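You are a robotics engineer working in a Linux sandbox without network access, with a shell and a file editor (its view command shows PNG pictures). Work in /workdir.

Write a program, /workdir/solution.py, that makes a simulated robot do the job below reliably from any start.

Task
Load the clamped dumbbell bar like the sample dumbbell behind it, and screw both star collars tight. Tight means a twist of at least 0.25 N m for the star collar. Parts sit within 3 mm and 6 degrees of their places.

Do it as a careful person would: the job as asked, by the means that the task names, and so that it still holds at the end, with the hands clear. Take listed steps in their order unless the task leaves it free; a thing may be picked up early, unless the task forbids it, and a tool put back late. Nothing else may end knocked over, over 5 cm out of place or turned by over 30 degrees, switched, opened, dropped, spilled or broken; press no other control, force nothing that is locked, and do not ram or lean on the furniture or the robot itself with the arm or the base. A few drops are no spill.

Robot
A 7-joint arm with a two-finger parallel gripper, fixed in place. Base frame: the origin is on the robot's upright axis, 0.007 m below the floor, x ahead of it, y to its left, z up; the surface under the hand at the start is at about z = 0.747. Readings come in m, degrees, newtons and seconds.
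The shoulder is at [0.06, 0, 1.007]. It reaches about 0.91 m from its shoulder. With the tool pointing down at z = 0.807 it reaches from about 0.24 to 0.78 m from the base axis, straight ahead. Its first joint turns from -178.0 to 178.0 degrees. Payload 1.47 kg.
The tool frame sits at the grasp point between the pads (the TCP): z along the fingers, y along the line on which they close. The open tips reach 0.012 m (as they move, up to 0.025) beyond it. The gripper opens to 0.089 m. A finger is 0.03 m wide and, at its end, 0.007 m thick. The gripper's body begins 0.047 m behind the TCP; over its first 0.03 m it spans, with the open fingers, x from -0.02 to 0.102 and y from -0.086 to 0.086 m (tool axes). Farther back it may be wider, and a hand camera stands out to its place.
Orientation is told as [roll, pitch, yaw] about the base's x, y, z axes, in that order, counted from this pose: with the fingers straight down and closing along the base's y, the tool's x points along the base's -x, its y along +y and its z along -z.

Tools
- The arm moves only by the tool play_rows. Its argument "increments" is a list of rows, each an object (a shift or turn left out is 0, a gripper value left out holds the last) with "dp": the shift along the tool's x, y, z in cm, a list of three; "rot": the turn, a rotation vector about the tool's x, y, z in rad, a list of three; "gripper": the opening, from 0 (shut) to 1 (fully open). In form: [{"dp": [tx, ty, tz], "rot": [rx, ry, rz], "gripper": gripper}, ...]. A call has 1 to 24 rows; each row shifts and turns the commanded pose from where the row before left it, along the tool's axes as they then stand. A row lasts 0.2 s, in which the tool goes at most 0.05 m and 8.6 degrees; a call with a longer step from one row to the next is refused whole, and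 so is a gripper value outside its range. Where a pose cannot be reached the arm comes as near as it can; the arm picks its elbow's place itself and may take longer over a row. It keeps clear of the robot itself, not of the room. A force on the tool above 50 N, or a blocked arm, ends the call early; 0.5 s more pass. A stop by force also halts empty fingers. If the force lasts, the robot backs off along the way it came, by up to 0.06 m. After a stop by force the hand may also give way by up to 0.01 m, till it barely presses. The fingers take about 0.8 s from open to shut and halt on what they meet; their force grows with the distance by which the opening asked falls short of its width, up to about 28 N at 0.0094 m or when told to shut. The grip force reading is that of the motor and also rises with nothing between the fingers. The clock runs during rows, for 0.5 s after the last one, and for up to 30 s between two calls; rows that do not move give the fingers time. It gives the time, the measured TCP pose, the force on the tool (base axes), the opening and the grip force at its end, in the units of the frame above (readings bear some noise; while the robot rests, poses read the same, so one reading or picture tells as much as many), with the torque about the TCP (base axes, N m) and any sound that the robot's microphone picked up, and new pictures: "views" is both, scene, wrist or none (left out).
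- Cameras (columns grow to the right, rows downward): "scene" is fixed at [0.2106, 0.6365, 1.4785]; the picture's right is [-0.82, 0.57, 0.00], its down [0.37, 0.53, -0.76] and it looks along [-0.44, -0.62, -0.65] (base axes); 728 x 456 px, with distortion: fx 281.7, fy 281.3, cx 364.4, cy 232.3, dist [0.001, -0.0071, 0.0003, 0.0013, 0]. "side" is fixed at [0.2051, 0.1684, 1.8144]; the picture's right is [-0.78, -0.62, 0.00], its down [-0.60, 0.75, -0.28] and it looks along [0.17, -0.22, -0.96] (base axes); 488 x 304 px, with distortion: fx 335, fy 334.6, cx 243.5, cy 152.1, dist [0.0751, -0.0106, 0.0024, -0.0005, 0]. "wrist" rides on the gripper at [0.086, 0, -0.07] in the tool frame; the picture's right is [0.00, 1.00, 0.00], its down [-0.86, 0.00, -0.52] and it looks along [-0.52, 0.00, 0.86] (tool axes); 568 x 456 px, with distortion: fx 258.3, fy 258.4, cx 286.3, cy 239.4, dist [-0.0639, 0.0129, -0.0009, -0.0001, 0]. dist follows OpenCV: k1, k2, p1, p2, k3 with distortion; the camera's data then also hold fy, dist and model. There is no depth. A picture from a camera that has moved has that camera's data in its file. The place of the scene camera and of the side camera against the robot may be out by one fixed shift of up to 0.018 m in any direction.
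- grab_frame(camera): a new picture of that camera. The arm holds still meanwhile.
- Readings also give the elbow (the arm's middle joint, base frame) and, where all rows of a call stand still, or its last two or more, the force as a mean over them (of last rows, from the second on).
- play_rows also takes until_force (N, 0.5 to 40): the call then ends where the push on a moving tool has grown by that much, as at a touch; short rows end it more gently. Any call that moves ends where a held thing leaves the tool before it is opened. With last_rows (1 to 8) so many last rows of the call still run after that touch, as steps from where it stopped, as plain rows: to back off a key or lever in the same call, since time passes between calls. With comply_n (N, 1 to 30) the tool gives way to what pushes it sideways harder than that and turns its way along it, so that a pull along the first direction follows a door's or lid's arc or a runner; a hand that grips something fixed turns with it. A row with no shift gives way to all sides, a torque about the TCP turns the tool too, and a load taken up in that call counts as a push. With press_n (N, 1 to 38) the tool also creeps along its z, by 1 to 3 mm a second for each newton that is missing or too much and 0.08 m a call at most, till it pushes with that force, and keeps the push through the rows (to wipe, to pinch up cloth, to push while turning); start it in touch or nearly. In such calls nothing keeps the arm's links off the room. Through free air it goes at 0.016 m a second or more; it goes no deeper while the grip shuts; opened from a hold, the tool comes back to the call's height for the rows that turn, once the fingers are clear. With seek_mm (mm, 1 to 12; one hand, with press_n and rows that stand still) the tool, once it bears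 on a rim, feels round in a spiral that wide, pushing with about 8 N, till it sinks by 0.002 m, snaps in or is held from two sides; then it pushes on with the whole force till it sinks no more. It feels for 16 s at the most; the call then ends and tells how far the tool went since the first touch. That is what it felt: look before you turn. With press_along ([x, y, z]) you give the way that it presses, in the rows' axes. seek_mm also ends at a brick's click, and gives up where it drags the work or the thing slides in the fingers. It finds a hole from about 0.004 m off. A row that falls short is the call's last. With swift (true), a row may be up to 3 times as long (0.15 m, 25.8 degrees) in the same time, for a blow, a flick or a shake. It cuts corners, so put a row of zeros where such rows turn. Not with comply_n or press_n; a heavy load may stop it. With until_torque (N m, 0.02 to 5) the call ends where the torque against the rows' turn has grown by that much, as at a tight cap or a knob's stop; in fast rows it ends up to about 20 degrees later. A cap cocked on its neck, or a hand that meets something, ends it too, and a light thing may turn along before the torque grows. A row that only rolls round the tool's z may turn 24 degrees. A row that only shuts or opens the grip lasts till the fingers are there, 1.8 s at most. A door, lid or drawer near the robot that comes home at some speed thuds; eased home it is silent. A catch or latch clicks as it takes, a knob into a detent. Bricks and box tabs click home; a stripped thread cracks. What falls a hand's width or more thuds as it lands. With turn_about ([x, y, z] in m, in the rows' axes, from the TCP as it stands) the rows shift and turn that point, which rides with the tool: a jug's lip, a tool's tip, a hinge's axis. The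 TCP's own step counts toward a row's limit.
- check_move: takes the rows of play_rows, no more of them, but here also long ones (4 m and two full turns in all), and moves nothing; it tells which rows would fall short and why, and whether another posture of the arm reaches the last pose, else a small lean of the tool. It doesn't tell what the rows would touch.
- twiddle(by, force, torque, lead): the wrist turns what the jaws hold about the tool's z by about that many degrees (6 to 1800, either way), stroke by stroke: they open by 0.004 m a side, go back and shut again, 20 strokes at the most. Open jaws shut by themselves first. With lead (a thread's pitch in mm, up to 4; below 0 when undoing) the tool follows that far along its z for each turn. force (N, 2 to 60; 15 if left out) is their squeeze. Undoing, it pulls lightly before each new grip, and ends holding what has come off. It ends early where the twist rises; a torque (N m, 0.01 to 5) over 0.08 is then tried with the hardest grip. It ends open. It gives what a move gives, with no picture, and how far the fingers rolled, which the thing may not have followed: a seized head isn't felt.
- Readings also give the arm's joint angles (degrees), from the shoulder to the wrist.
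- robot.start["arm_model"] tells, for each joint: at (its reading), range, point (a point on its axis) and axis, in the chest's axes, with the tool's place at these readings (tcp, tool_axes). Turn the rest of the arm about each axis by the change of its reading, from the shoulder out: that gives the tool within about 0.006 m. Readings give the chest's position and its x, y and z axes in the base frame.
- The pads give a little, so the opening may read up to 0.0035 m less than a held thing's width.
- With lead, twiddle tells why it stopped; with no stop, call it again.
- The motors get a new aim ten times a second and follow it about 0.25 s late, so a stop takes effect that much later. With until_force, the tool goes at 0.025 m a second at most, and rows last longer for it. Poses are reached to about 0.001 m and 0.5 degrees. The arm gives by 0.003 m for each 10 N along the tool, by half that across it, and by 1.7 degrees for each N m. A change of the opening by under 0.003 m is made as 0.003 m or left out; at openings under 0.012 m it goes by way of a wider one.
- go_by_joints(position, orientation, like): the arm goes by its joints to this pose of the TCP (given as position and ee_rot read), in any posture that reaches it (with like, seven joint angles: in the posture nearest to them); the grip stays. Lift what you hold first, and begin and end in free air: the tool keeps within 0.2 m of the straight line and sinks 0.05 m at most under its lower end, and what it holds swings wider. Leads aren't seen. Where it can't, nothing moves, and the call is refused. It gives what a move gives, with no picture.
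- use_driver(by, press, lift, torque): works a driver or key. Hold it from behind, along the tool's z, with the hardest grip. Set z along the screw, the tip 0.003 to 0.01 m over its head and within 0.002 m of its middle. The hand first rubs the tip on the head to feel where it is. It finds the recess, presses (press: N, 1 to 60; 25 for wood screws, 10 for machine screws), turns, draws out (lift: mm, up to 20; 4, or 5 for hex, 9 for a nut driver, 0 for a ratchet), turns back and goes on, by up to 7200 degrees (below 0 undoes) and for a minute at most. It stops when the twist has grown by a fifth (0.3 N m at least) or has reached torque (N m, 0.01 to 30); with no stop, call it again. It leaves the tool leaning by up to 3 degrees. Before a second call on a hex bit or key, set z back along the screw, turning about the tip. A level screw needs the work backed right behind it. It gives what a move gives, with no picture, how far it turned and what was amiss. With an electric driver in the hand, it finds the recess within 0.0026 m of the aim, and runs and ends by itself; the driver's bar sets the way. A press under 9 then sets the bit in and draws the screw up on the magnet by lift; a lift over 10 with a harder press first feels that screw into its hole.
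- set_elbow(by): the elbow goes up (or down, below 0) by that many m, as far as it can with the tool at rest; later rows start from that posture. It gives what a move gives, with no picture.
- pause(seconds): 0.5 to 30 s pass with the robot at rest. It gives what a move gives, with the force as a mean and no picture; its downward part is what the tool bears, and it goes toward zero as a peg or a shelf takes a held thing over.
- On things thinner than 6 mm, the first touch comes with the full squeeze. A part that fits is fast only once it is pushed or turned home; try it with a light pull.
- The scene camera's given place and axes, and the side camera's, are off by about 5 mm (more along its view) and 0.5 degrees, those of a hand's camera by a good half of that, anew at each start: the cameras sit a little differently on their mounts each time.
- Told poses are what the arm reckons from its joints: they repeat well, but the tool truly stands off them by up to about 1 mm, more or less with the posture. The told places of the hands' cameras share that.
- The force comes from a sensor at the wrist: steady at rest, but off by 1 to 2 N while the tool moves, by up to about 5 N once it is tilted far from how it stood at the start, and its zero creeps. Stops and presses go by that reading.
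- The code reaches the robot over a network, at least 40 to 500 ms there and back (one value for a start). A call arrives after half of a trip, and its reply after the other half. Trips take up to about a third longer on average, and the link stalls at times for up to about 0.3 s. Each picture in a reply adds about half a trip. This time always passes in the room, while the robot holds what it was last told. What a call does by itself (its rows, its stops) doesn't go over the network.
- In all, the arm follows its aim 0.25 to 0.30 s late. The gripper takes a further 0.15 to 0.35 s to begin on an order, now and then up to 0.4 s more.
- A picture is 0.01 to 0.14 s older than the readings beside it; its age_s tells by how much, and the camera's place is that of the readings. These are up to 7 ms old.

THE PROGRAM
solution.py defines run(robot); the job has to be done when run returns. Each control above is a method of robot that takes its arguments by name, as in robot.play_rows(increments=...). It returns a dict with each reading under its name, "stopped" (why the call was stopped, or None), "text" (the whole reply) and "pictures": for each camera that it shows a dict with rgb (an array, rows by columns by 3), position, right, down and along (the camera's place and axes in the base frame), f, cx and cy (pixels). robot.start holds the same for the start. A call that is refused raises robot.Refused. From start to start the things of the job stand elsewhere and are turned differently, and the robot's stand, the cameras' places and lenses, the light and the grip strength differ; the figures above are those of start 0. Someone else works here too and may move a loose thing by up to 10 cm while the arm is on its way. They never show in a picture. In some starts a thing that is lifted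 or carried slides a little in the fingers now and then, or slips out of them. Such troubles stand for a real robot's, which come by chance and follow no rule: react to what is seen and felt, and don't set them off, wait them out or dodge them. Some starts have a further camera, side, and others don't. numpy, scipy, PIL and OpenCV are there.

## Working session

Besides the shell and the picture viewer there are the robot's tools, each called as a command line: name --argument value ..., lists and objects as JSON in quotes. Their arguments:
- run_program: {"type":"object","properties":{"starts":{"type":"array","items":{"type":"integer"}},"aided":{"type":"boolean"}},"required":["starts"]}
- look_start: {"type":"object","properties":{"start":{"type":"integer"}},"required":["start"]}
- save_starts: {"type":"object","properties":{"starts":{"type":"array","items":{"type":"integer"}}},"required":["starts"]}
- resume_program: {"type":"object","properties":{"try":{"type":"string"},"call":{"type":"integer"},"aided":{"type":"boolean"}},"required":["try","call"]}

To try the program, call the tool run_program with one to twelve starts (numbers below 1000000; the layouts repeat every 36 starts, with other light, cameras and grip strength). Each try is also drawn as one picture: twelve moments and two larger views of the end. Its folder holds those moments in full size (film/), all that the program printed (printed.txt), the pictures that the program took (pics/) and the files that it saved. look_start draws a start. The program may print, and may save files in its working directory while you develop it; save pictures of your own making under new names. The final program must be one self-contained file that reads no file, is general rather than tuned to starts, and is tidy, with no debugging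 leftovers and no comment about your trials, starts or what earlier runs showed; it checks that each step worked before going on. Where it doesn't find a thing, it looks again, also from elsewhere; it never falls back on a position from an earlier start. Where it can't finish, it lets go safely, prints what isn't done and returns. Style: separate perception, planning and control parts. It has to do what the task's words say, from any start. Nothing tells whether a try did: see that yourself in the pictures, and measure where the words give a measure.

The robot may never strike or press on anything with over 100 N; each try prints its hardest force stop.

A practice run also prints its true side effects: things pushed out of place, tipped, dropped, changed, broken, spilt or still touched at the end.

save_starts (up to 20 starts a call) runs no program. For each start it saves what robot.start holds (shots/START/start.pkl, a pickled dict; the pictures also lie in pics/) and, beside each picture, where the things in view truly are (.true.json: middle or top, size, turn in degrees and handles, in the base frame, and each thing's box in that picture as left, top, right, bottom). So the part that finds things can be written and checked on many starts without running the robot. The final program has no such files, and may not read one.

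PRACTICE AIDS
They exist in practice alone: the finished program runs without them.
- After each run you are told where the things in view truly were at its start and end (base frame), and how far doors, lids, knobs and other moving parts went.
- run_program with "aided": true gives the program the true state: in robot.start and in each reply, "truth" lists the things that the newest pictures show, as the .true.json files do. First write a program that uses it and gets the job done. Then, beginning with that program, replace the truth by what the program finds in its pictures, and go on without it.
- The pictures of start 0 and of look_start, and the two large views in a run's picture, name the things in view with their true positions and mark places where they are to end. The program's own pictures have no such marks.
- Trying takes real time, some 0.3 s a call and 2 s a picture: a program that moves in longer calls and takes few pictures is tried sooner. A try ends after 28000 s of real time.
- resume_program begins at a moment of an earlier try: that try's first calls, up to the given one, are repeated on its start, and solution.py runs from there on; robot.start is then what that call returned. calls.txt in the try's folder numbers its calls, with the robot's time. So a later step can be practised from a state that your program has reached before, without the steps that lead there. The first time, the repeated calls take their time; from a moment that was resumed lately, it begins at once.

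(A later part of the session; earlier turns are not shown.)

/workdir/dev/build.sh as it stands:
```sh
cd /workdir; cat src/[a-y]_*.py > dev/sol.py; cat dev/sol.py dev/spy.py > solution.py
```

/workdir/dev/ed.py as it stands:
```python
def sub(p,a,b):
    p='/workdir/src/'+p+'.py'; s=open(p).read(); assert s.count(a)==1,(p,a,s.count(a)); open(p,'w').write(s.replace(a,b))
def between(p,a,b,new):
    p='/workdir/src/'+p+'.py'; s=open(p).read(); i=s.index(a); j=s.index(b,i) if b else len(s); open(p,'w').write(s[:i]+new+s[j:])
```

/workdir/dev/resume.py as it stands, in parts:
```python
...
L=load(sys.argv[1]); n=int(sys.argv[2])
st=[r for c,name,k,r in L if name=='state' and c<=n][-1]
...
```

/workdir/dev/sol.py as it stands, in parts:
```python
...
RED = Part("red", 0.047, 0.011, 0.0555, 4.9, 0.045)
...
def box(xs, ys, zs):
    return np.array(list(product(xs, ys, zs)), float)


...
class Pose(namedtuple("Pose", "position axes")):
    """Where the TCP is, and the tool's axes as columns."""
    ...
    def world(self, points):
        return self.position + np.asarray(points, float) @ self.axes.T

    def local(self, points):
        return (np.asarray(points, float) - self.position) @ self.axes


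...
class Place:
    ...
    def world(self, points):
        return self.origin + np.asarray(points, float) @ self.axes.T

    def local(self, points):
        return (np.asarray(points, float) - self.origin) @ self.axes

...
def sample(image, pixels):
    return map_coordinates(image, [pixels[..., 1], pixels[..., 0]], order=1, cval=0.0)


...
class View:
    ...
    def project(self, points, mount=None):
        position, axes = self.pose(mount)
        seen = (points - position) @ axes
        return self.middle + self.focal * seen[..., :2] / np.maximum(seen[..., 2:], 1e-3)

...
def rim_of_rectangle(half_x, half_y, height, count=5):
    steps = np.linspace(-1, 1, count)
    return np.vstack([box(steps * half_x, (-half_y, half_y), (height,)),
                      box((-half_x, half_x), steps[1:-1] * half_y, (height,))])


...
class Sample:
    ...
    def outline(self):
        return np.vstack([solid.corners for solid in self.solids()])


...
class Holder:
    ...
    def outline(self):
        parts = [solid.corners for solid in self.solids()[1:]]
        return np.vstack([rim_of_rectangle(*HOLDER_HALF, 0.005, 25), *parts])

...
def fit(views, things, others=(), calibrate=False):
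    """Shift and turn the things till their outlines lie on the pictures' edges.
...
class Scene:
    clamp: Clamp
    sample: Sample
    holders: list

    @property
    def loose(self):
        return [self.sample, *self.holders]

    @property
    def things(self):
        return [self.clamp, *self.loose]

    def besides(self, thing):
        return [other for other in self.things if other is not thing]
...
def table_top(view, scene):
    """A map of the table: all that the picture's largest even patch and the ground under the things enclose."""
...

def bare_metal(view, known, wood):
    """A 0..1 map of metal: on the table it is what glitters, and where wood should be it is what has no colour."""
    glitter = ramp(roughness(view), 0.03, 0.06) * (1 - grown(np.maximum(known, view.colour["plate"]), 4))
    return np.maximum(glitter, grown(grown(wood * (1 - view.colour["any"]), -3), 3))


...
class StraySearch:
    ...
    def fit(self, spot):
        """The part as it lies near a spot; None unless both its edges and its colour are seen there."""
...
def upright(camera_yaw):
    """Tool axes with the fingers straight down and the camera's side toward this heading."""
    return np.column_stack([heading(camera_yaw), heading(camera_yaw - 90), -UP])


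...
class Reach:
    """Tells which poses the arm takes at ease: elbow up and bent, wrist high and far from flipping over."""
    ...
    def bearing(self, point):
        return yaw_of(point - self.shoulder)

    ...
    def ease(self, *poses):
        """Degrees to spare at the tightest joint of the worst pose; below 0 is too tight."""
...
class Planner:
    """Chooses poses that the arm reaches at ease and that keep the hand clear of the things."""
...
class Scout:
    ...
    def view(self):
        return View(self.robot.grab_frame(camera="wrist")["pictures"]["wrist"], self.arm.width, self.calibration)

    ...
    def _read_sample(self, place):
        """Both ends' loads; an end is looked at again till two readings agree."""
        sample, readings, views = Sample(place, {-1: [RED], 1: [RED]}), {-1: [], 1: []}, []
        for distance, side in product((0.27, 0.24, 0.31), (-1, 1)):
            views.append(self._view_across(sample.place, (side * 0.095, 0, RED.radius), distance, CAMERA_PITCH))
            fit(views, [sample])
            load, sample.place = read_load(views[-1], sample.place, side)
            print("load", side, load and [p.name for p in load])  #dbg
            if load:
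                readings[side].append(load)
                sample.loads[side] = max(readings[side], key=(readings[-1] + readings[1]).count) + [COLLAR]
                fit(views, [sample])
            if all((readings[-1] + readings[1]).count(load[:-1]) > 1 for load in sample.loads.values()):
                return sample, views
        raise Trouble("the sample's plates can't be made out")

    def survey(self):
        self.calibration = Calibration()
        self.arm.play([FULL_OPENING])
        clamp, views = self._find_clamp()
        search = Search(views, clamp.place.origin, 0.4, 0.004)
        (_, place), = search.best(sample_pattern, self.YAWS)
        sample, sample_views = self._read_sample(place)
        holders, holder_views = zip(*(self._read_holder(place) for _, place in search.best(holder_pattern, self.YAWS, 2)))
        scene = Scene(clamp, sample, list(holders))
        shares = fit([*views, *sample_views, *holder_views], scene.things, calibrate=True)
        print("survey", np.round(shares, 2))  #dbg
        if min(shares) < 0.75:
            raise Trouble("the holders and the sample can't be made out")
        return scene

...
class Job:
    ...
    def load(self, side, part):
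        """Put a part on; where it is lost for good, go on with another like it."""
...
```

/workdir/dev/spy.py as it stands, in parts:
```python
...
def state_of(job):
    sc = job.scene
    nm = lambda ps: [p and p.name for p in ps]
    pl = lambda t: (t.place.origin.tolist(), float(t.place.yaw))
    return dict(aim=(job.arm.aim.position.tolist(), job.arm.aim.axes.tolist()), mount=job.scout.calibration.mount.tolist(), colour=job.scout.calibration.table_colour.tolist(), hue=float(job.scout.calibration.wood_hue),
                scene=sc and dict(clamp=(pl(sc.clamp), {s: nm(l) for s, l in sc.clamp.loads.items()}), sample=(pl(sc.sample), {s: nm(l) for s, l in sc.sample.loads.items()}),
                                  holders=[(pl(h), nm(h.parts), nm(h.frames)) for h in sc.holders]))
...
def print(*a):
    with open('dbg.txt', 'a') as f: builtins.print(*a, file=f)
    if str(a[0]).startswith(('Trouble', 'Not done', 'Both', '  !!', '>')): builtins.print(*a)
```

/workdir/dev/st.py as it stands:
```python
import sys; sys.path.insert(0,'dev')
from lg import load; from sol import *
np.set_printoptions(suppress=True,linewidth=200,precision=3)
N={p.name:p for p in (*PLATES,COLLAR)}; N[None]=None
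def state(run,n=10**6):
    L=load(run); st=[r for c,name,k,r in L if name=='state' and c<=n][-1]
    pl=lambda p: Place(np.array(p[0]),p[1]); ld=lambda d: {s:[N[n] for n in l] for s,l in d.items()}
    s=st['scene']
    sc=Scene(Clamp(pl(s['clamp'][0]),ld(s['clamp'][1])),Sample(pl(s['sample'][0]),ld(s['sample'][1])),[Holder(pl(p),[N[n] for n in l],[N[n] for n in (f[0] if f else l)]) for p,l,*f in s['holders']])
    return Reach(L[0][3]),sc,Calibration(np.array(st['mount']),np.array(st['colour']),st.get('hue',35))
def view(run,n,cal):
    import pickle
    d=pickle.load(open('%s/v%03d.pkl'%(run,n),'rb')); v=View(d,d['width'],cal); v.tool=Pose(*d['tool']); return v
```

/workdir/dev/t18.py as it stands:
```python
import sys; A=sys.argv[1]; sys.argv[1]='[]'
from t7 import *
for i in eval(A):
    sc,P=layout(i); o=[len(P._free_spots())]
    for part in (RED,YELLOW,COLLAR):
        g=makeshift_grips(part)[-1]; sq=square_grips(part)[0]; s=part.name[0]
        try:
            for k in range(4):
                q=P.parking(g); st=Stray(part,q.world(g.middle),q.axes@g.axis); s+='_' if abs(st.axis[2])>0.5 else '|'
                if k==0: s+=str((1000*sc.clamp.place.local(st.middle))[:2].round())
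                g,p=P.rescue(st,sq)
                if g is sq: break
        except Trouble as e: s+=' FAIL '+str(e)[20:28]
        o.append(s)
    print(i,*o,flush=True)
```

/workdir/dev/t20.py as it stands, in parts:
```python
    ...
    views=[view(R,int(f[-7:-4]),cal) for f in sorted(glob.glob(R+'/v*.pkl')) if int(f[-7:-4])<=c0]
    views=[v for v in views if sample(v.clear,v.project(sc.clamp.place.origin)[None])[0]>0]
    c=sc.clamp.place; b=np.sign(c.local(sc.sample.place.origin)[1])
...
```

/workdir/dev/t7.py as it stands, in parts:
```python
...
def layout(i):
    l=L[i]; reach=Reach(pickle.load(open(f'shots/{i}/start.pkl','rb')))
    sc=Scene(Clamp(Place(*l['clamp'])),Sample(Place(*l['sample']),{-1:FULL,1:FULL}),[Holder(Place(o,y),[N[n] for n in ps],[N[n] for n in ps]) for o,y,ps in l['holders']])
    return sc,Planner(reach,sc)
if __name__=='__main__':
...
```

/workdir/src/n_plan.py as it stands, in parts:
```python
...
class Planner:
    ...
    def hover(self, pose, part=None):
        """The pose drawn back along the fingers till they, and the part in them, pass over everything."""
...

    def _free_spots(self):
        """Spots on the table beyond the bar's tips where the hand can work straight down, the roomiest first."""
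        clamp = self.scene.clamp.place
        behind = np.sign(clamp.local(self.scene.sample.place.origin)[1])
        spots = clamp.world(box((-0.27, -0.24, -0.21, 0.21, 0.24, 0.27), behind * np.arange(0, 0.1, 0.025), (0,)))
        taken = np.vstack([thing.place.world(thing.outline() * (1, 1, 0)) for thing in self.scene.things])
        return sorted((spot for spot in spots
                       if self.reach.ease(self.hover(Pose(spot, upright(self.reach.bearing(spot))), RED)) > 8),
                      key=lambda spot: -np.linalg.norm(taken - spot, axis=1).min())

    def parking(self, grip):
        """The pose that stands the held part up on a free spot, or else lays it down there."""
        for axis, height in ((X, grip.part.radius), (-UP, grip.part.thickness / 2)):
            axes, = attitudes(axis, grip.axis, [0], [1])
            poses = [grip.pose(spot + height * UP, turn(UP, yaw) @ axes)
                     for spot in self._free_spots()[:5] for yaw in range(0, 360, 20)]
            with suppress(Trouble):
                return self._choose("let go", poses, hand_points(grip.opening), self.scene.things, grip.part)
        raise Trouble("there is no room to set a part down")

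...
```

View /workdir/tmp/spots.png

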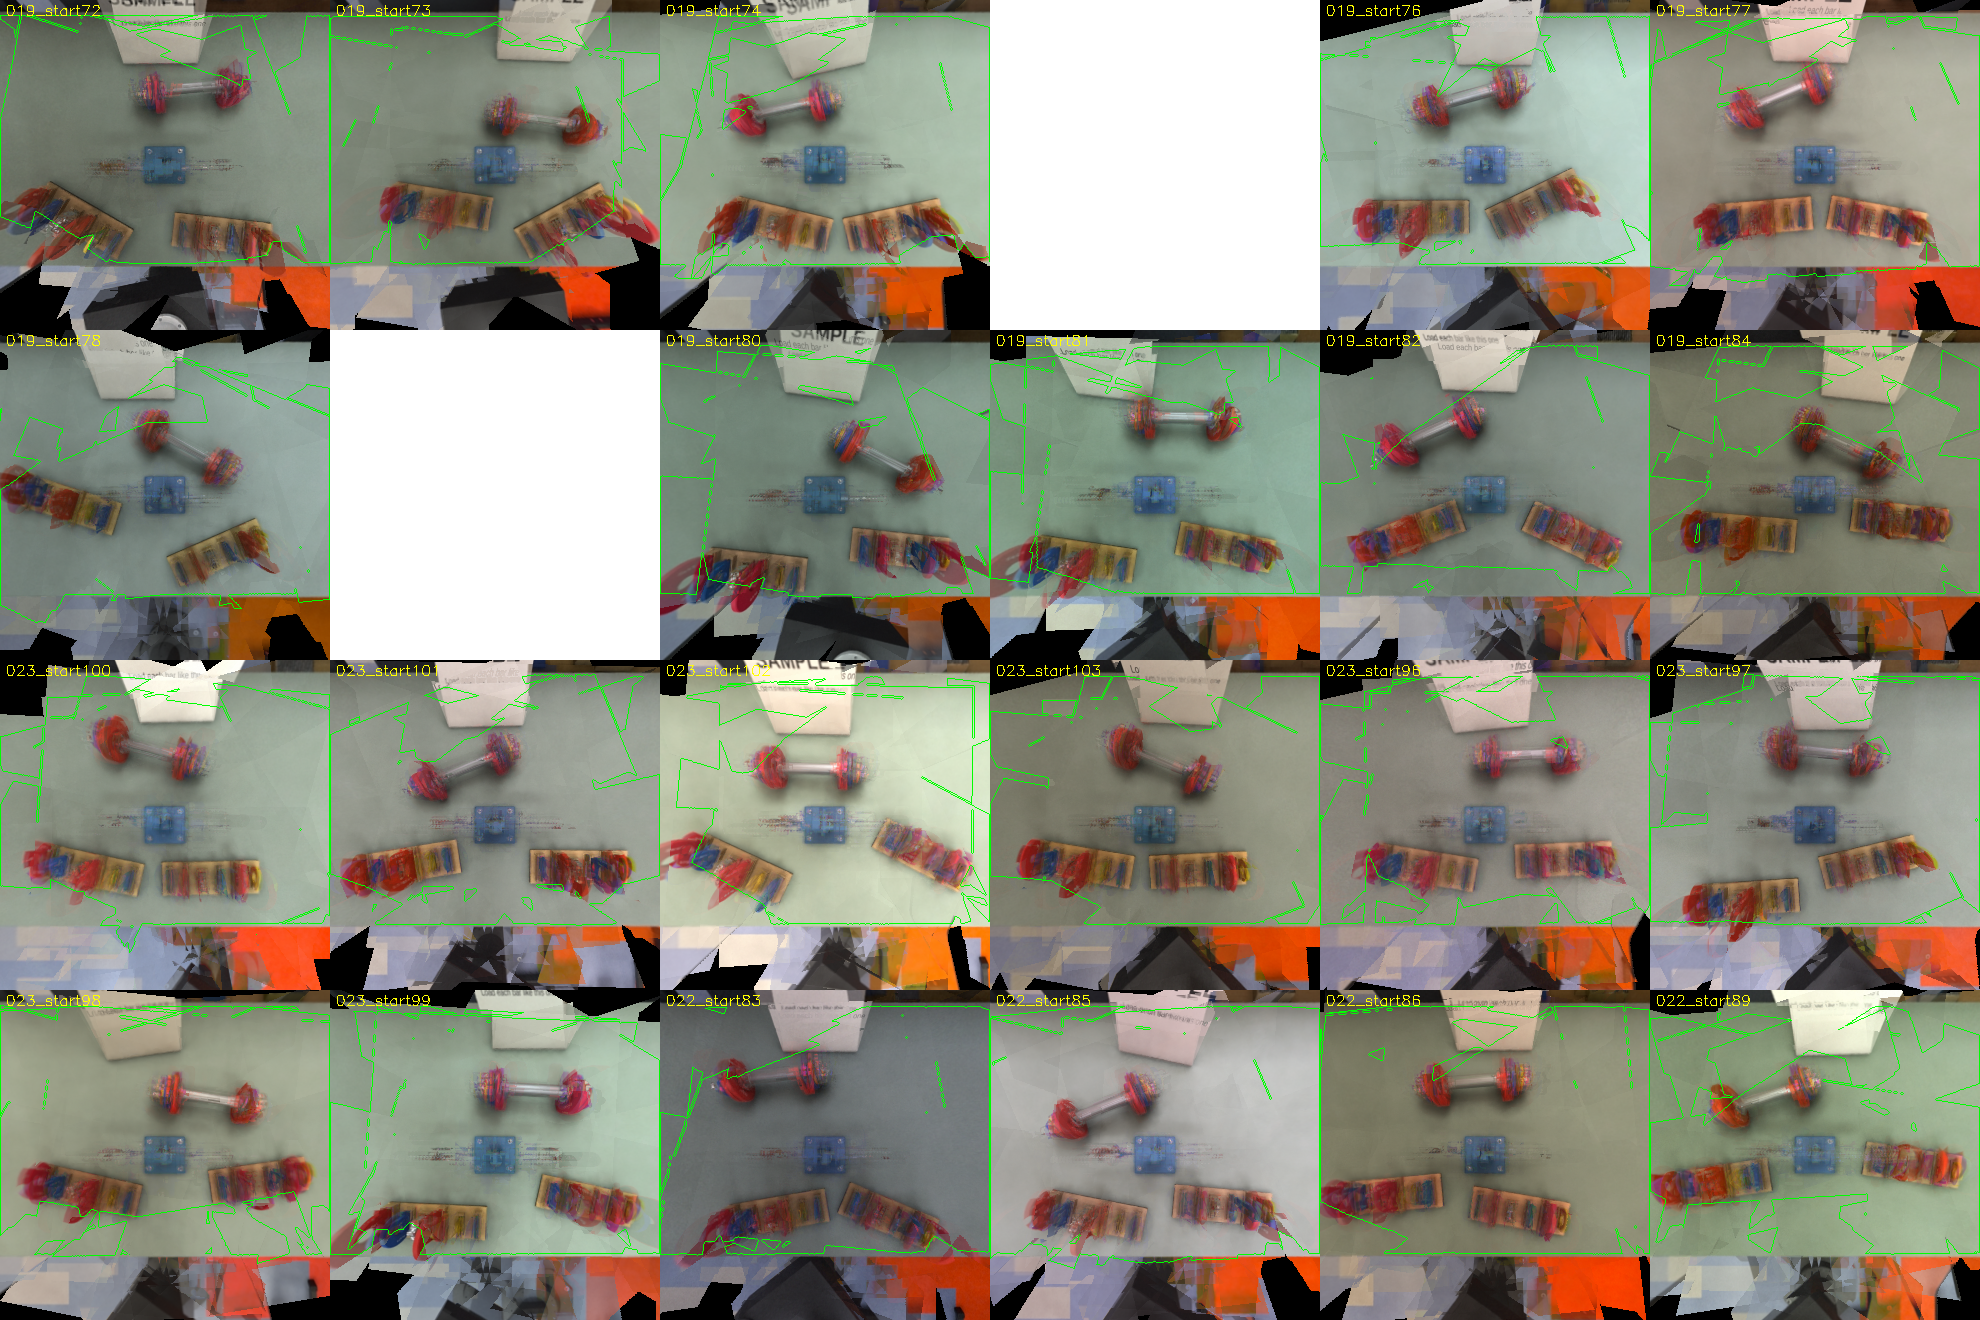

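```bash
cd /workdir && cat dev/ed.py && dev/py - <<'E'
from ed import *
sub('d_stray','''def bare_metal(view''','''def table_spots(views, scene):
    """Points beside the clamp and on the side away from the sample that are seen to lie well within the table."""
    place = scene.clamp.place
    behind = np.sign(place.local(scene.sample.place.origin)[1])
    spots = box(np.linspace(-0.33, 0.33, 23), behind * np.linspace(-0.3, 0.075, 16), (0,))
    around = place.world(spots + rim_of_rectangle(0.06, 0.06, 0, 2)[:, None])
    votes = sum(sample(view.clear * (table_top(view, scene) - 0.4), view.project(around)) for view in views)
    return place.world(spots[votes.min(0) > 0.8])


def bare_metal(view''')
sub('c_fit','''    holders: list

''','''    holders: list
    table_spots: np.ndarray = None

''')
sub('q_scout','''can't be made out")
        return scene
''','''can't be made out")
        scene.table_spots = table_spots(views, scene)
        return scene
''')
sub('q_scout','''        shares = fit([*views, *sample_views, *holder_views], scene.things, calibrate=True)''','''        views += [*sample_views, *holder_views]
        shares = fit(views, scene.things, calibrate=True)''')
between('n_plan','    def _free_spots','    def parking','''    def _free_spots(self):
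        """Spots on the table where the hand can work straight down, the roomiest first."""
        taken = np.vstack([thing.place.world(thing.outline() * (1, 1, 0)) for thing in self.scene.things])
        return sorted((spot for spot in self.scene.table_spots
                       if self.reach.ease(self.hover(Pose(spot, upright(self.reach.bearing(spot))), RED)) > 8),
                      key=lambda spot: -np.linalg.norm(taken - spot, axis=1).min())

''')
E
sed -i 's/    return sc,Planner(reach,sc)/    b=np.sign(sc.clamp.place.local(sc.sample.place.origin)[1]); sc.table_spots=sc.clamp.place.world(box(np.linspace(-0.33, 0.33, 23), b*np.arange(-0.2,0.08,0.025),(0,)))\n    return sc,Planner(reach,sc)/' dev/t7.py
sh dev/build.sh; grep -n "_free_spots" -A8 src/n_plan.py | head -30
sed -i "s/^    cv2.drawContours.*/    for q in c.local(table_spots(allv,sc)): cv2.circle(im,(int(S*(0.5+b*q[0]\/.9)),int(S*(0.5-b*q[1]\/.9))),1,(0,255,0),-1)/; s/^    views=\[v for v in views if/    allv=views; views=[v for v in views if/" dev/t20.py; dev/py -W ignore dev/t20.py runs/019_* runs/023_* runs/022_start8[3569] 2>&1 | tail
(dev/py dev/t18.py 'range(18)' > tmp/t18a.txt 2>&1 & dev/py dev/t18.py 'range(18,36)' > tmp/t18b.txt 2>&1; wait); cat tmp/t18a.txt tmp/t18b.txt
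```

```text
def sub(p,a,b):
    p='/workdir/src/'+p+'.py'; s=open(p).read(); assert s.count(a)==1,(p,a,s.count(a)); open(p,'w').write(s.replace(a,b))
def between(p,a,b,new):
    p='/workdir/src/'+p+'.py'; s=open(p).read(); i=s.index(a); j=s.index(b,i) if b else len(s); open(p,'w').write(s[:i]+new+s[j:])
196:    def _free_spots(self):
197-        """Spots on the table where the hand can work straight down, the roomiest first."""
198-        taken = np.vstack([thing.place.world(thing.outline() * (1, 1, 0)) for thing in self.scene.things])
199-        return sorted((spot for spot in self.scene.table_spots
200-                       if self.reach.ease(self.hover(Pose(spot, upright(self.reach.bearing(spot))), RED)) > 8),
201-                      key=lambda spot: -np.linalg.norm(taken - spot, axis=1).min())
202-
203-    def parking(self, grip):
204-        """The pose that stands the held part up on a free spot, or else lays it down there."""
--
208:                     for spot in self._free_spots()[:5] for yaw in range(0, 360, 20)]
209-            with suppress(Trouble):
210-                return self._choose("let go", poses, hand_points(grip.opening), self.scene.things, grip.part)
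211-        raise Trouble("there is no room to set a part down")
212-
213-    def offer(self, grip, side):
214-        """The tool's axes for bringing a plate to the bar's tip."""
215-        middle = self.scene.on_bar(side, BAR_TIP + STAND_OFF + grip.part.thickness / 2)
216-        poses = [grip.pose(middle, axes) for axes in attitudes(self.scene.inward(side), grip.axis)]
                                 ~~~~~~~~~~~~~~~~^^^^^^^^^^^^^^^^^^
  File "/workdir/dev/sol.py", line 332, in rim_of_rectangle
    return np.vstack([box(steps * half_x, (-half_y, half_y), (height,)),
           ~~~~~~~~~^^^^^^^^^^^^^^^^^^^^^^^^^^^^^^^^^^^^^^^^^^^^^^^^^^^^
                      box((-half_x, half_x), steps[1:-1] * half_y, (height,))])
                      ^^^^^^^^^^^^^^^^^^^^^^^^^^^^^^^^^^^^^^^^^^^^^^^^^^^^^^^^^
    return _nx.concatenate(arrs, 0, dtype=dtype, casting=casting)
           ~~~~~~~~~~~~~~~^^^^^^^^^^^^^^^^^^^^^^^^^^^^^^^^^^^^^^^
ValueError: all the input array dimensions except for the concatenation axis must match exactly, but along dimension 1, the array at index 0 has size 3 and the array at index 1 has size 0
0 276 r_[-330.  -25.]| y_[-330.  -25.]| c_[-330.  -25.]|
1 275 r_[300. -75.]| y_[300. -75.]| c_[300. -75.]|
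2 254 r_[-300.  -50.]| y_[-300.  -50.]| c_[-300.  -50.]|
3 156 r_[330. 200.]| y_[330. 200.]| c_[330. 200.]|
4 242 r_[-330.  -75.]| y_[-330.  -75.]| c_[-330.  -75.]|
5 229 r_[-300.    0.]| y_[-300.    0.]| c_[-300.    0.]|
6 164 r_[330. 200.]| y_[330. 200.]| c_[330. 200.]|
7 243 r_[-330.  -25.]| y_[-330.  -25.]| c_[-330.  -25.]|
8 275 r_[330. -50.]| y_[330. -50.]| c_[330. -50.]|
9 234 r_[-330.  -25.]| y_[-330.  -25.]| c_[-330.  -25.]|
10 186 r_[-30. 200.]| y_[-30. 200.]| c_[-30. 200.]|
11 273 r_[-330.  -50.]| y_[-330.  -50.]| c_[-330.  -50.]|
12 248 r_[-60. 200.]| y_[-60. 200.]| c_[-60. 200.]|
13 250 r_[-330.  -25.]| y_[-330.  -25.]| c_[-330.  -25.]|
14 243 r_[-330.  -25.]| y_[-330.  -25.]| c_[-330.  -25.]|
15 276 r_[-330.  -75.]| y_[-330.  -75.]| c_[-330.  -75.]|
16 240 r_[-330.  -25.]| y_[-330.  -25.]| c_[-330.  -25.]|
17 220 r_[ -0. 200.]| y_[ -0. 200.]| c_[ -0. 200.]|
18 268 r_[-330.  200.]| y_[-330.  200.]| c_[-330.  200.]|
19 256 r_[-330.  -75.]| y_[-330.  -75.]| c_[-330.  -75.]|
20 272 r_[ 30. 200.]| y_[ 30. 200.]| c_[ 30. 200.]|
21 193 r_[330.  75.]| y_[330.  75.]| c_[330.  75.]|
22 208 r_[-330.    0.]| y_[-330.    0.]| c_[-330.    0.]|
23 273 r_[270. -75.]| y_[270. -75.]| c_[270. -75.]|
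24 238 r_[-300.  -50.]| y_[-300.  -50.]| c_[-300.  -50.]|
25 235 r_[-330.  -75.]| y_[-330.  -75.]| c_[-330.  -75.]|
26 240 r_[-30. 200.]| y_[-30. 200.]| c_[-30. 200.]|
27 200 r_[270.  25.]| y_[270.  25.]| c_[270.  25.]|
28 172 r_[-330.    0.]| y_[-330.    0.]| c_[-330.    0.]|
29 249 r_[  0. 200.]| y_[  0. 200.]| c_[  0. 200.]|
30 232 r_[-60. 200.]| y_[-60. 200.]| c_[-60. 200.]|
31 254 r_[-330.  -75.]| y_[-330.  -75.]| c_[-330.  -75.]|
32 237 r_[-300.  -25.]| y_[-300.  -25.]| c_[-300.  -25.]|
33 242 r_[-150.  200.]| y_[-150.  200.]| c_[-150.  200.]|
34 246 r_[-270.  -25.]| y_[-270.  -25.]| c_[-270.  -25.]|
35 266 r_[-300.  -75.]| y_[-300.  -75.]| c_[-300.  -75.]|
```

View /workdir/tmp/spots.png

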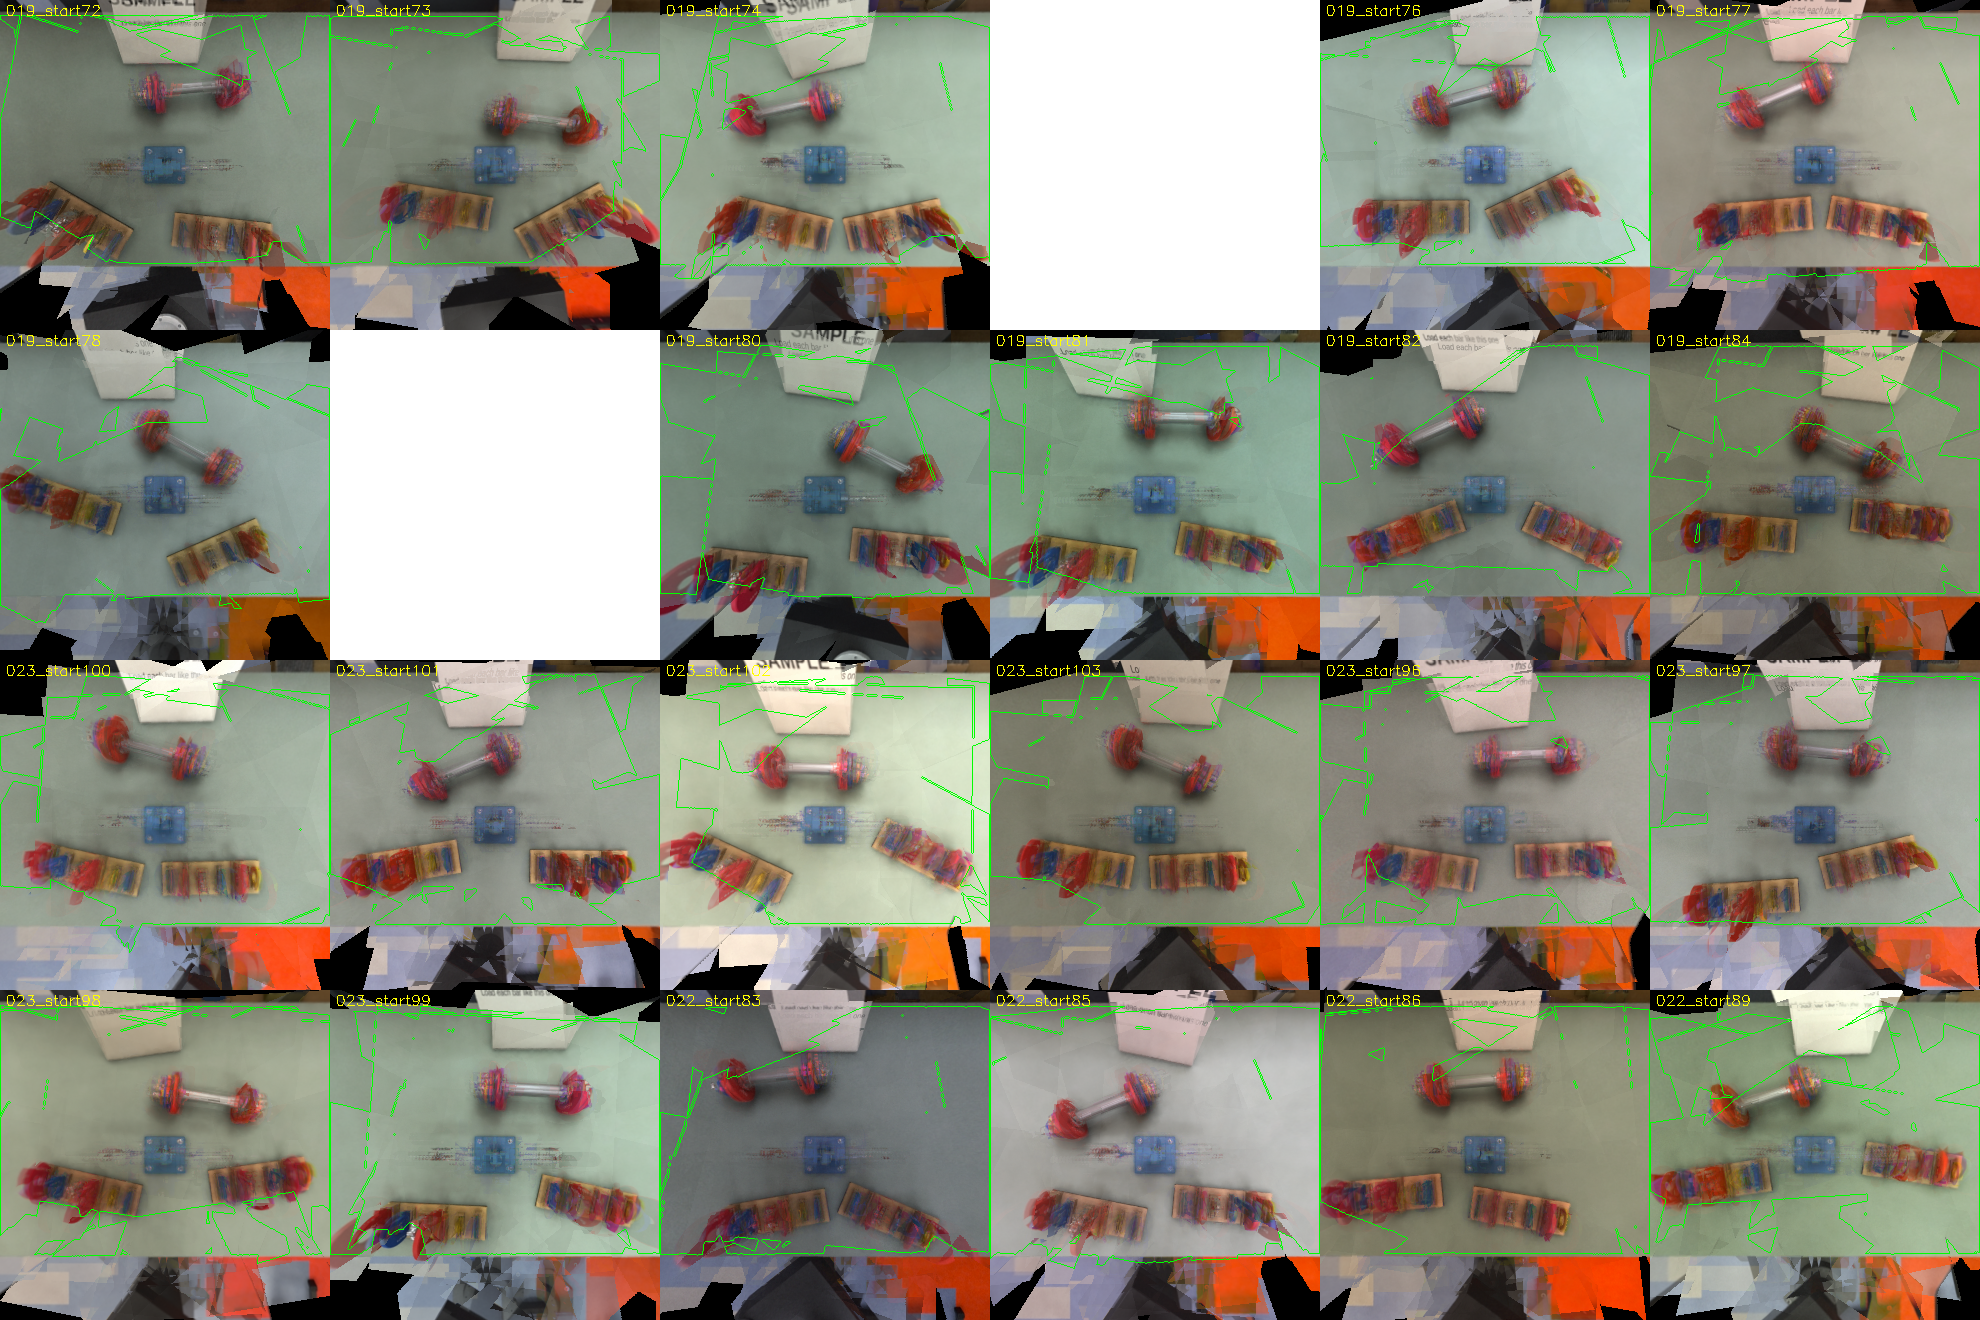

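```bash
cd /workdir && dev/py - <<'E'
from ed import *
sub('d_stray','rim_of_rectangle(0.06, 0.06, 0, 2)','rim_of_rectangle(0.06, 0.06, 0)')
between('n_plan','    def _free_spots','    def parking','''    def _free_spots(self):
        """Spots on the table where the hand can work straight down: the roomiest first, and of these the hindmost."""
        taken = np.vstack([thing.place.world(thing.outline() * (1, 1, 0)) for thing in self.scene.things])
        return sorted((spot for spot in self.scene.table_spots
                       if self.reach.ease(self.hover(Pose(spot, upright(self.reach.bearing(spot))), RED)) > 8),
                      key=lambda spot: (-np.linalg.norm(taken - spot, axis=1).min(initial=0.11),
                                        np.linalg.norm(self.scene.sample.place.origin - spot)))

''')
E
sh dev/build.sh
cat >> dev/st.py <<'E'
def surveyed(R):
    import glob
    c0=([c for c,name,k,r in load(R) if name=='state' and r['scene']]+[0])[0]
    if not c0: return None
    reach,sc,cal=state(R,c0)
    sc.table_spots=table_spots([view(R,int(f[-7:-4]),cal) for f in sorted(glob.glob(R+'/v*.pkl')) if int(f[-7:-4])<=c0],sc)
    return reach,sc,cal
E
dev/py - <<'E'
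import re
s=open('dev/spy.py').read()
s=s.replace("scene=sc and dict(","scene=sc and dict(spots=sc.table_spots.tolist(), "); open('dev/spy.py','w').write(s)
s=open('dev/st.py').read()
s=s.replace("    return Reach(L[0][3]),sc","    sc.table_spots=np.array(s.get('spots',[]))\n    return Reach(L[0][3]),sc"); open('dev/st.py','w').write(s)
from st import *
import glob
for R in sorted(glob.glob('runs/019_*')+glob.glob('runs/02[23]_*')):
    x=surveyed(R)
    if not x: continue
    reach,sc,cal=x; c=sc.clamp.place; b=np.sign(c.local(sc.sample.place.origin)[1]); q=c.local(sc.table_spots)*b
    f=Planner(reach,sc)._free_spots(); taken = np.vstack([thing.place.world(thing.outline() * (1, 1, 0)) for thing in sc.things])
    print(R[5:],len(q),'front %.3f'%q[:,1].min(),(1000*c.local(f[0])*b)[:2].round(),'room %.3f'%np.linalg.norm(taken-f[0],axis=1).min())
E
cat dev/resume.py
```

```text
019_start72 253 front -0.200 [270.  75.] room 0.113
019_start73 241 front -0.200 [-240.   75.] room 0.115
019_start74 272 front -0.200 [-330.  -25.] room 0.113
019_start76 257 front -0.200 [ 300. -200.] room 0.110
019_start77 285 front -0.250 [270.   0.] room 0.120
019_start78 277 front -0.225 [-240. -200.] room 0.116
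019_start80 255 front -0.225 [-240.   75.] room 0.115
019_start81 259 front -0.200 [270.  25.] room 0.127
019_start82 220 front -0.200 [330.   0.] room 0.096
019_start84 265 front -0.200 [  60. -200.] room 0.108
022_start83 270 front -0.200 [-270.   25.] room 0.122
022_start85 275 front -0.225 [270.  50.] room 0.132
022_start86 257 front -0.200 [270.  50.] room 0.132
022_start87 265 front -0.200 [-270.   75.] room 0.127
022_start88 254 front -0.200 [270.  50.] room 0.132
022_start89 215 front -0.200 [  60. -175.] room 0.125
022_start90 258 front -0.200 [300.  75.] room 0.109
022_start91 271 front -0.200 [240.  75.] room 0.115
022_start92 214 front -0.200 [ -30. -200.] room 0.114
022_start93 245 front -0.200 [-330.  -75.] room 0.098
022_start94 293 front -0.275 [330.   0.] room 0.118
022_start95 253 front -0.200 [-240.   75.] room 0.115
023_start100 252 front -0.200 [270.  25.] room 0.121
023_start101 240 front -0.200 [  -0. -200.] room 0.103
023_start102 234 front -0.200 [  30. -175.] room 0.124
023_start103 244 front -0.200 [270.  75.] room 0.113
023_start96 263 front -0.200 [300.  50.] room 0.094
023_start97 248 front -0.200 [330.  75.] room 0.120
023_start98 242 front -0.200 [  30. -200.] room 0.113
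023_start99 263 front -0.200 [-270.  -25.] room 0.101
"""usage: resume.py rundir call 'python code using job'"""
import sys,subprocess; sys.path.insert(0,'dev')
from lg import load
subprocess.run(['sh','dev/build.sh'])
L=load(sys.argv[1]); n=int(sys.argv[2])
st=[r for c,name,k,r in L if name=='state' and c<=n][-1]
first={k:L[0][3][k] for k in ('arm_model','chest position')}
code='\n'.join('        '+l for l in sys.argv[3].split('\n'))
open('solution.py','a').write(f'''
def run(robot):
    st={st!r}
    robot.start.update({first!r})
    robot=Spy(robot); robot.calls={n}
    job=Job(robot); N={{p.name:p for p in (*PLATES,COLLAR)}}; N[None]=None
    job.scout.calibration.mount=np.array(st['mount']); job.scout.calibration.table_colour=np.array(st['colour']); job.scout.calibration.wood_hue=st.get('hue',35)
    pl=lambda p: Place(np.array(p[0]),p[1]); ld=lambda d: {{s:[N[n] for n in l] for s,l in d.items()}}
    s=st['scene']
    job.scene=Scene(Clamp(pl(s['clamp'][0]),ld(s['clamp'][1])),Sample(pl(s['sample'][0]),ld(s['sample'][1])),[Holder(pl(p),[N[n] for n in l],[N[n] for n in (f[0] if f else l)]) for p,l,*f in s['holders']])
    job.planner=Planner(job.reach,job.scene); arm,scout,scene,planner,reach=job.arm,job.scout,job.scene,job.planner,job.reach
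    if 1:
{code}
''')
```

```bash
cd /workdir && sleep 5; (dev/py dev/t7.py 'range(18)' > tmp/t7a.txt 2>&1 & dev/py dev/t7.py 'range(18,36)' > tmp/t7b.txt 2>&1; wait); cat tmp/t7a.txt tmp/t7b.txt
```

```text
0 | C0 in -43..17@0 | C0 in -17..43@0
1 | C0 in -20..26@0 | C0 in -39..21@0
2 | C0 in -24..30@0 | C0 in -24..30@0
3 | C0 in -28..10@0 | C0 out 4..44@8
4 | C0 out -16..40@0 | C0 in -22..32@0
5 | C0 in -26..20@0 | C0 in -18..28@0
6 | SHIFT Sample0 18 h24 SHIFT Holder2 22 h5 C0 in -30..4@0 | C0 in -2..32@2
7 | C0 in -24..26@0 | C0 in -18..32@0
8 | C0 in -37..23@0 | C0 in -18..14@0
9 | C0 in -16..32@0 | C0 in -24..24@0
10 | SHIFT Holder2 10 h10(0.3) C0 in -20..16@0 | C0 out -2..42@2
11 | y12(0.4) C0 in -36..24@0 | C0 in -23..37@0
12 | C0 in -22..22@0 | SHIFT Sample0 18 h18 C0 in -24..26@0
13 | C0 in -22..30@0 | C0 in -24..28@0
14 | C0 in -24..26@0 | C0 in -18..30@0
15 | C0 in -40..20@0 | C0 in -18..42@0
16 | C0 in -18..12@0 | C0 in -24..26@0
17 | SHIFT Holder1 20 h10(0.3) C0 in -14..30@0 | SHIFT Holder2 24 h0 C0 in -26..20@0
18 | C0 in -32..26@0 | C0 in -22..36@0
19 | b0(0.4) C0 in -20..40@0 | C0 out -23..37@0
20 | C0 in -19..41@0 | SHIFT Holder1 12 h0 C0 in -34..26@0
21 | y12(0.4) C0 in -10..30@0 | C0 in -28..12@0
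22 | C0 in -24..20@0 | C0 out -8..40@0
23 | C0 in -20..40@0 | C0 in -36..24@0
24 | y12(0.4) C0 in -14..30@0 | C0 in -22..28@0
25 | C0 out -12..42@0 | C0 in -22..32@0
26 | C0 in -20..22@0 | C0 in -26..24@0
27 | y12(0.4) C0 in -14..28@0 | C0 in -30..12@0
28 | C0 in -26..16@0 | C0 out 4..44@8
29 | C0 in -26..24@0 | C0 in -24..26@0
30 | C0 out -14..38@0 | C0 in -24..26@0
31 | C0 in -21..39@0 | C0(0.3) out -23..37@0
32 | SHIFT Holder1 10 h0 C0 in -24..24@0 | C0 in -18..30@0
33 | C0 in -20..28@0 | C0 in -26..24@0
34 | C0 in -24..24@0 | C0 in -20..28@0
35 | C0 in -22..36@0 | C0 in -28..28@0
```

```bash
cd /workdir && sed -i 's/table_top(view, scene) - 0.4), view.project(around))/table_top(view, scene) - 0.55), view.project(around))/; s/votes.min(0) > 0.8\])/votes.min(0) > 0.5])/' src/d_stray.py && sh dev/build.sh && dev/py - <<'E'
s=open('dev/resume.py').read()
s=s.replace("first={k","if 'spots' not in st['scene']:\n    import st as S; st['scene']['spots']=S.surveyed(sys.argv[1])[1].table_spots.tolist()\nfirst={k",1)
s=s.replace("    job.planner=Planner","    job.scene.table_spots=np.array(s['spots']); job.planner=Planner"); open('dev/resume.py','w').write(s)
from st import *
import glob
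for R in sorted(glob.glob('runs/019_*')+glob.glob('runs/02[23]_*')):
    x=surveyed(R)
    if not x: continue
    reach,sc,cal=x; c=sc.clamp.place; b=np.sign(c.local(sc.sample.place.origin)[1]); q=c.local(sc.table_spots)*b
    f=Planner(reach,sc)._free_spots(); taken = np.vstack([thing.place.world(thing.outline() * (1, 1, 0)) for thing in sc.things])
    print(R[14:],len(q),'%.3f'%q[:,1].min(),(1000*c.local(f[0])*b)[:2].round(),'%.3f'%np.linalg.norm(taken-f[0],axis=1).min(),end=' | ')
E
```

```text
72 244 -0.200 [270.  75.] 0.113 | 73 209 -0.200 [-240.   75.] 0.115 | 74 249 -0.200 [-330.  -25.] 0.113 | 76 253 -0.200 [ 300. -200.] 0.110 | 77 278 -0.225 [270.   0.] 0.120 | 78 270 -0.200 [-240. -200.] 0.116 | 80 254 -0.200 [-240.   75.] 0.115 | 81 246 -0.200 [270.  25.] 0.127 | 82 202 -0.125 [330.   0.] 0.096 | 84 230 -0.200 [  60. -200.] 0.108 | 83 254 -0.200 [-270.   25.] 0.122 | 85 272 -0.225 [270.  50.] 0.132 | 86 253 -0.200 [270.  50.] 0.132 | 87 242 -0.200 [-270.   75.] 0.127 | 88 219 -0.200 [270.  50.] 0.132 | 89 192 -0.200 [ 150. -200.] 0.141 | 90 255 -0.200 [300.  75.] 0.109 | 91 236 -0.200 [240.  75.] 0.115 | 92 151 -0.200 [-240.   75.] 0.089 | 93 235 -0.200 [-330.  -75.] 0.098 | 94 275 -0.250 [330.   0.] 0.118 | 95 252 -0.200 [-240.   75.] 0.115 | 100 241 -0.200 [270.  25.] 0.121 | 101 222 -0.200 [  -0. -200.] 0.103 | 102 230 -0.200 [  30. -175.] 0.124 | 103 234 -0.200 [270.  75.] 0.113 | 96 224 -0.200 [300.  50.] 0.094 | 97 246 -0.200 [330.  75.] 0.120 | 98 181 -0.200 [  30. -200.] 0.113 | 99 258 -0.200 [-270.  -25.] 0.101 | 
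```

```bash
cd /workdir && sh dev/build.sh; cat dev/drop.py >> solution.py; echo 'ORDER=lambda a,b,rng:[(a,p) for p in (*PLATES,COLLAR)]' >> solution.py; cp -r src tmp/src_029; cat dev/rs.py
```

```text
"""rs.py RUN : list the rescues: stray, truth, plan, outcome"""
from st import *
import re,sol
def cases(R):
    D=open(R+'/dbg.txt').read(); L=load(R)
    heads=list(re.finditer(r'== t=\d+ call (\d+) (.*?) \((-?1)?,?\)',D))
    for h,nx in zip(heads,heads[1:]+[None]):
        body=D[h.end():nx.start() if nx else None]; a=int(h[1]); b=int(nx[1]) if nx else 10**6
        m=[x for x in re.finditer(r'stray (\w+) ([-\d.]+) ([-\d.]+) \[(.*?)\] \[(.*?)\]',body) if float(x[2])>=.18 and float(x[3])>=.05]
        if not m: continue
        m=m[-1]; st=Stray(N[m[1]],np.array(m[4].split(),float)/1000,unit(np.array(m[5].split(),float)))
        reach,sc,cal=state(R,b if nx else a); reach,sc0,cal=state(R,a)
        for t0,t in zip(sc0.loose,sc.loose): t0.place=t.place
        tz=sc0.clamp.place.origin[2]
        if abs(st.axis[2])>0.98 and st.middle[2]<tz+st.part.thickness/2+0.003: st=Stray(st.part,np.r_[st.middle[:2],tz+st.part.thickness/2],UP)
        fr=[n for n,name,k,r in L if name=='grab_frame' and a<n<=b]
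        T=[t for n,name,k,r in L if a<n<=b and name=='grab_frame' for t in r.get('truth',[]) if st.part.name in t['name']]
        tr=min(T,key=lambda t:np.linalg.norm(t['centre']-st.middle),default=None)
        out=re.search(r'Trouble in [^:]*: (.*)',body)
        yield dict(R=R,a=a,b=b,side=int(h[3]),stray=st,scene=sc0,reach=reach,cal=cal,frames=fr,truth=tr,out=out[1] if out else 'OK',sc=(m[2],m[3]))
if __name__=='__main__':
  for R in sys.argv[1:]:
    for c in cases(R):
        st,tr,sc=c['stray'],c['truth'],c['scene']
        try: g,p=Planner(c['reach'],sc).rescue(st,square_grips(st.part)[0]); plan='axis%s w%.0f down%.0f'%(g.axis.round(1),1000*g.width,np.degrees(np.arccos(-p.axes[2,2])))
        except Trouble: plan='none'
        print(R[-3:],c['a'],st.part.name,*c['sc'],(1000*sc.clamp.place.local(st.middle)).round(),'el%.0f'%np.degrees(np.arcsin(abs(st.axis[2]))),'err',tr and (1000*(st.middle-tr['centre'])).round(),tr and tr.get('tilt'),plan,c['frames'][-3:],c['out'][:32])
```

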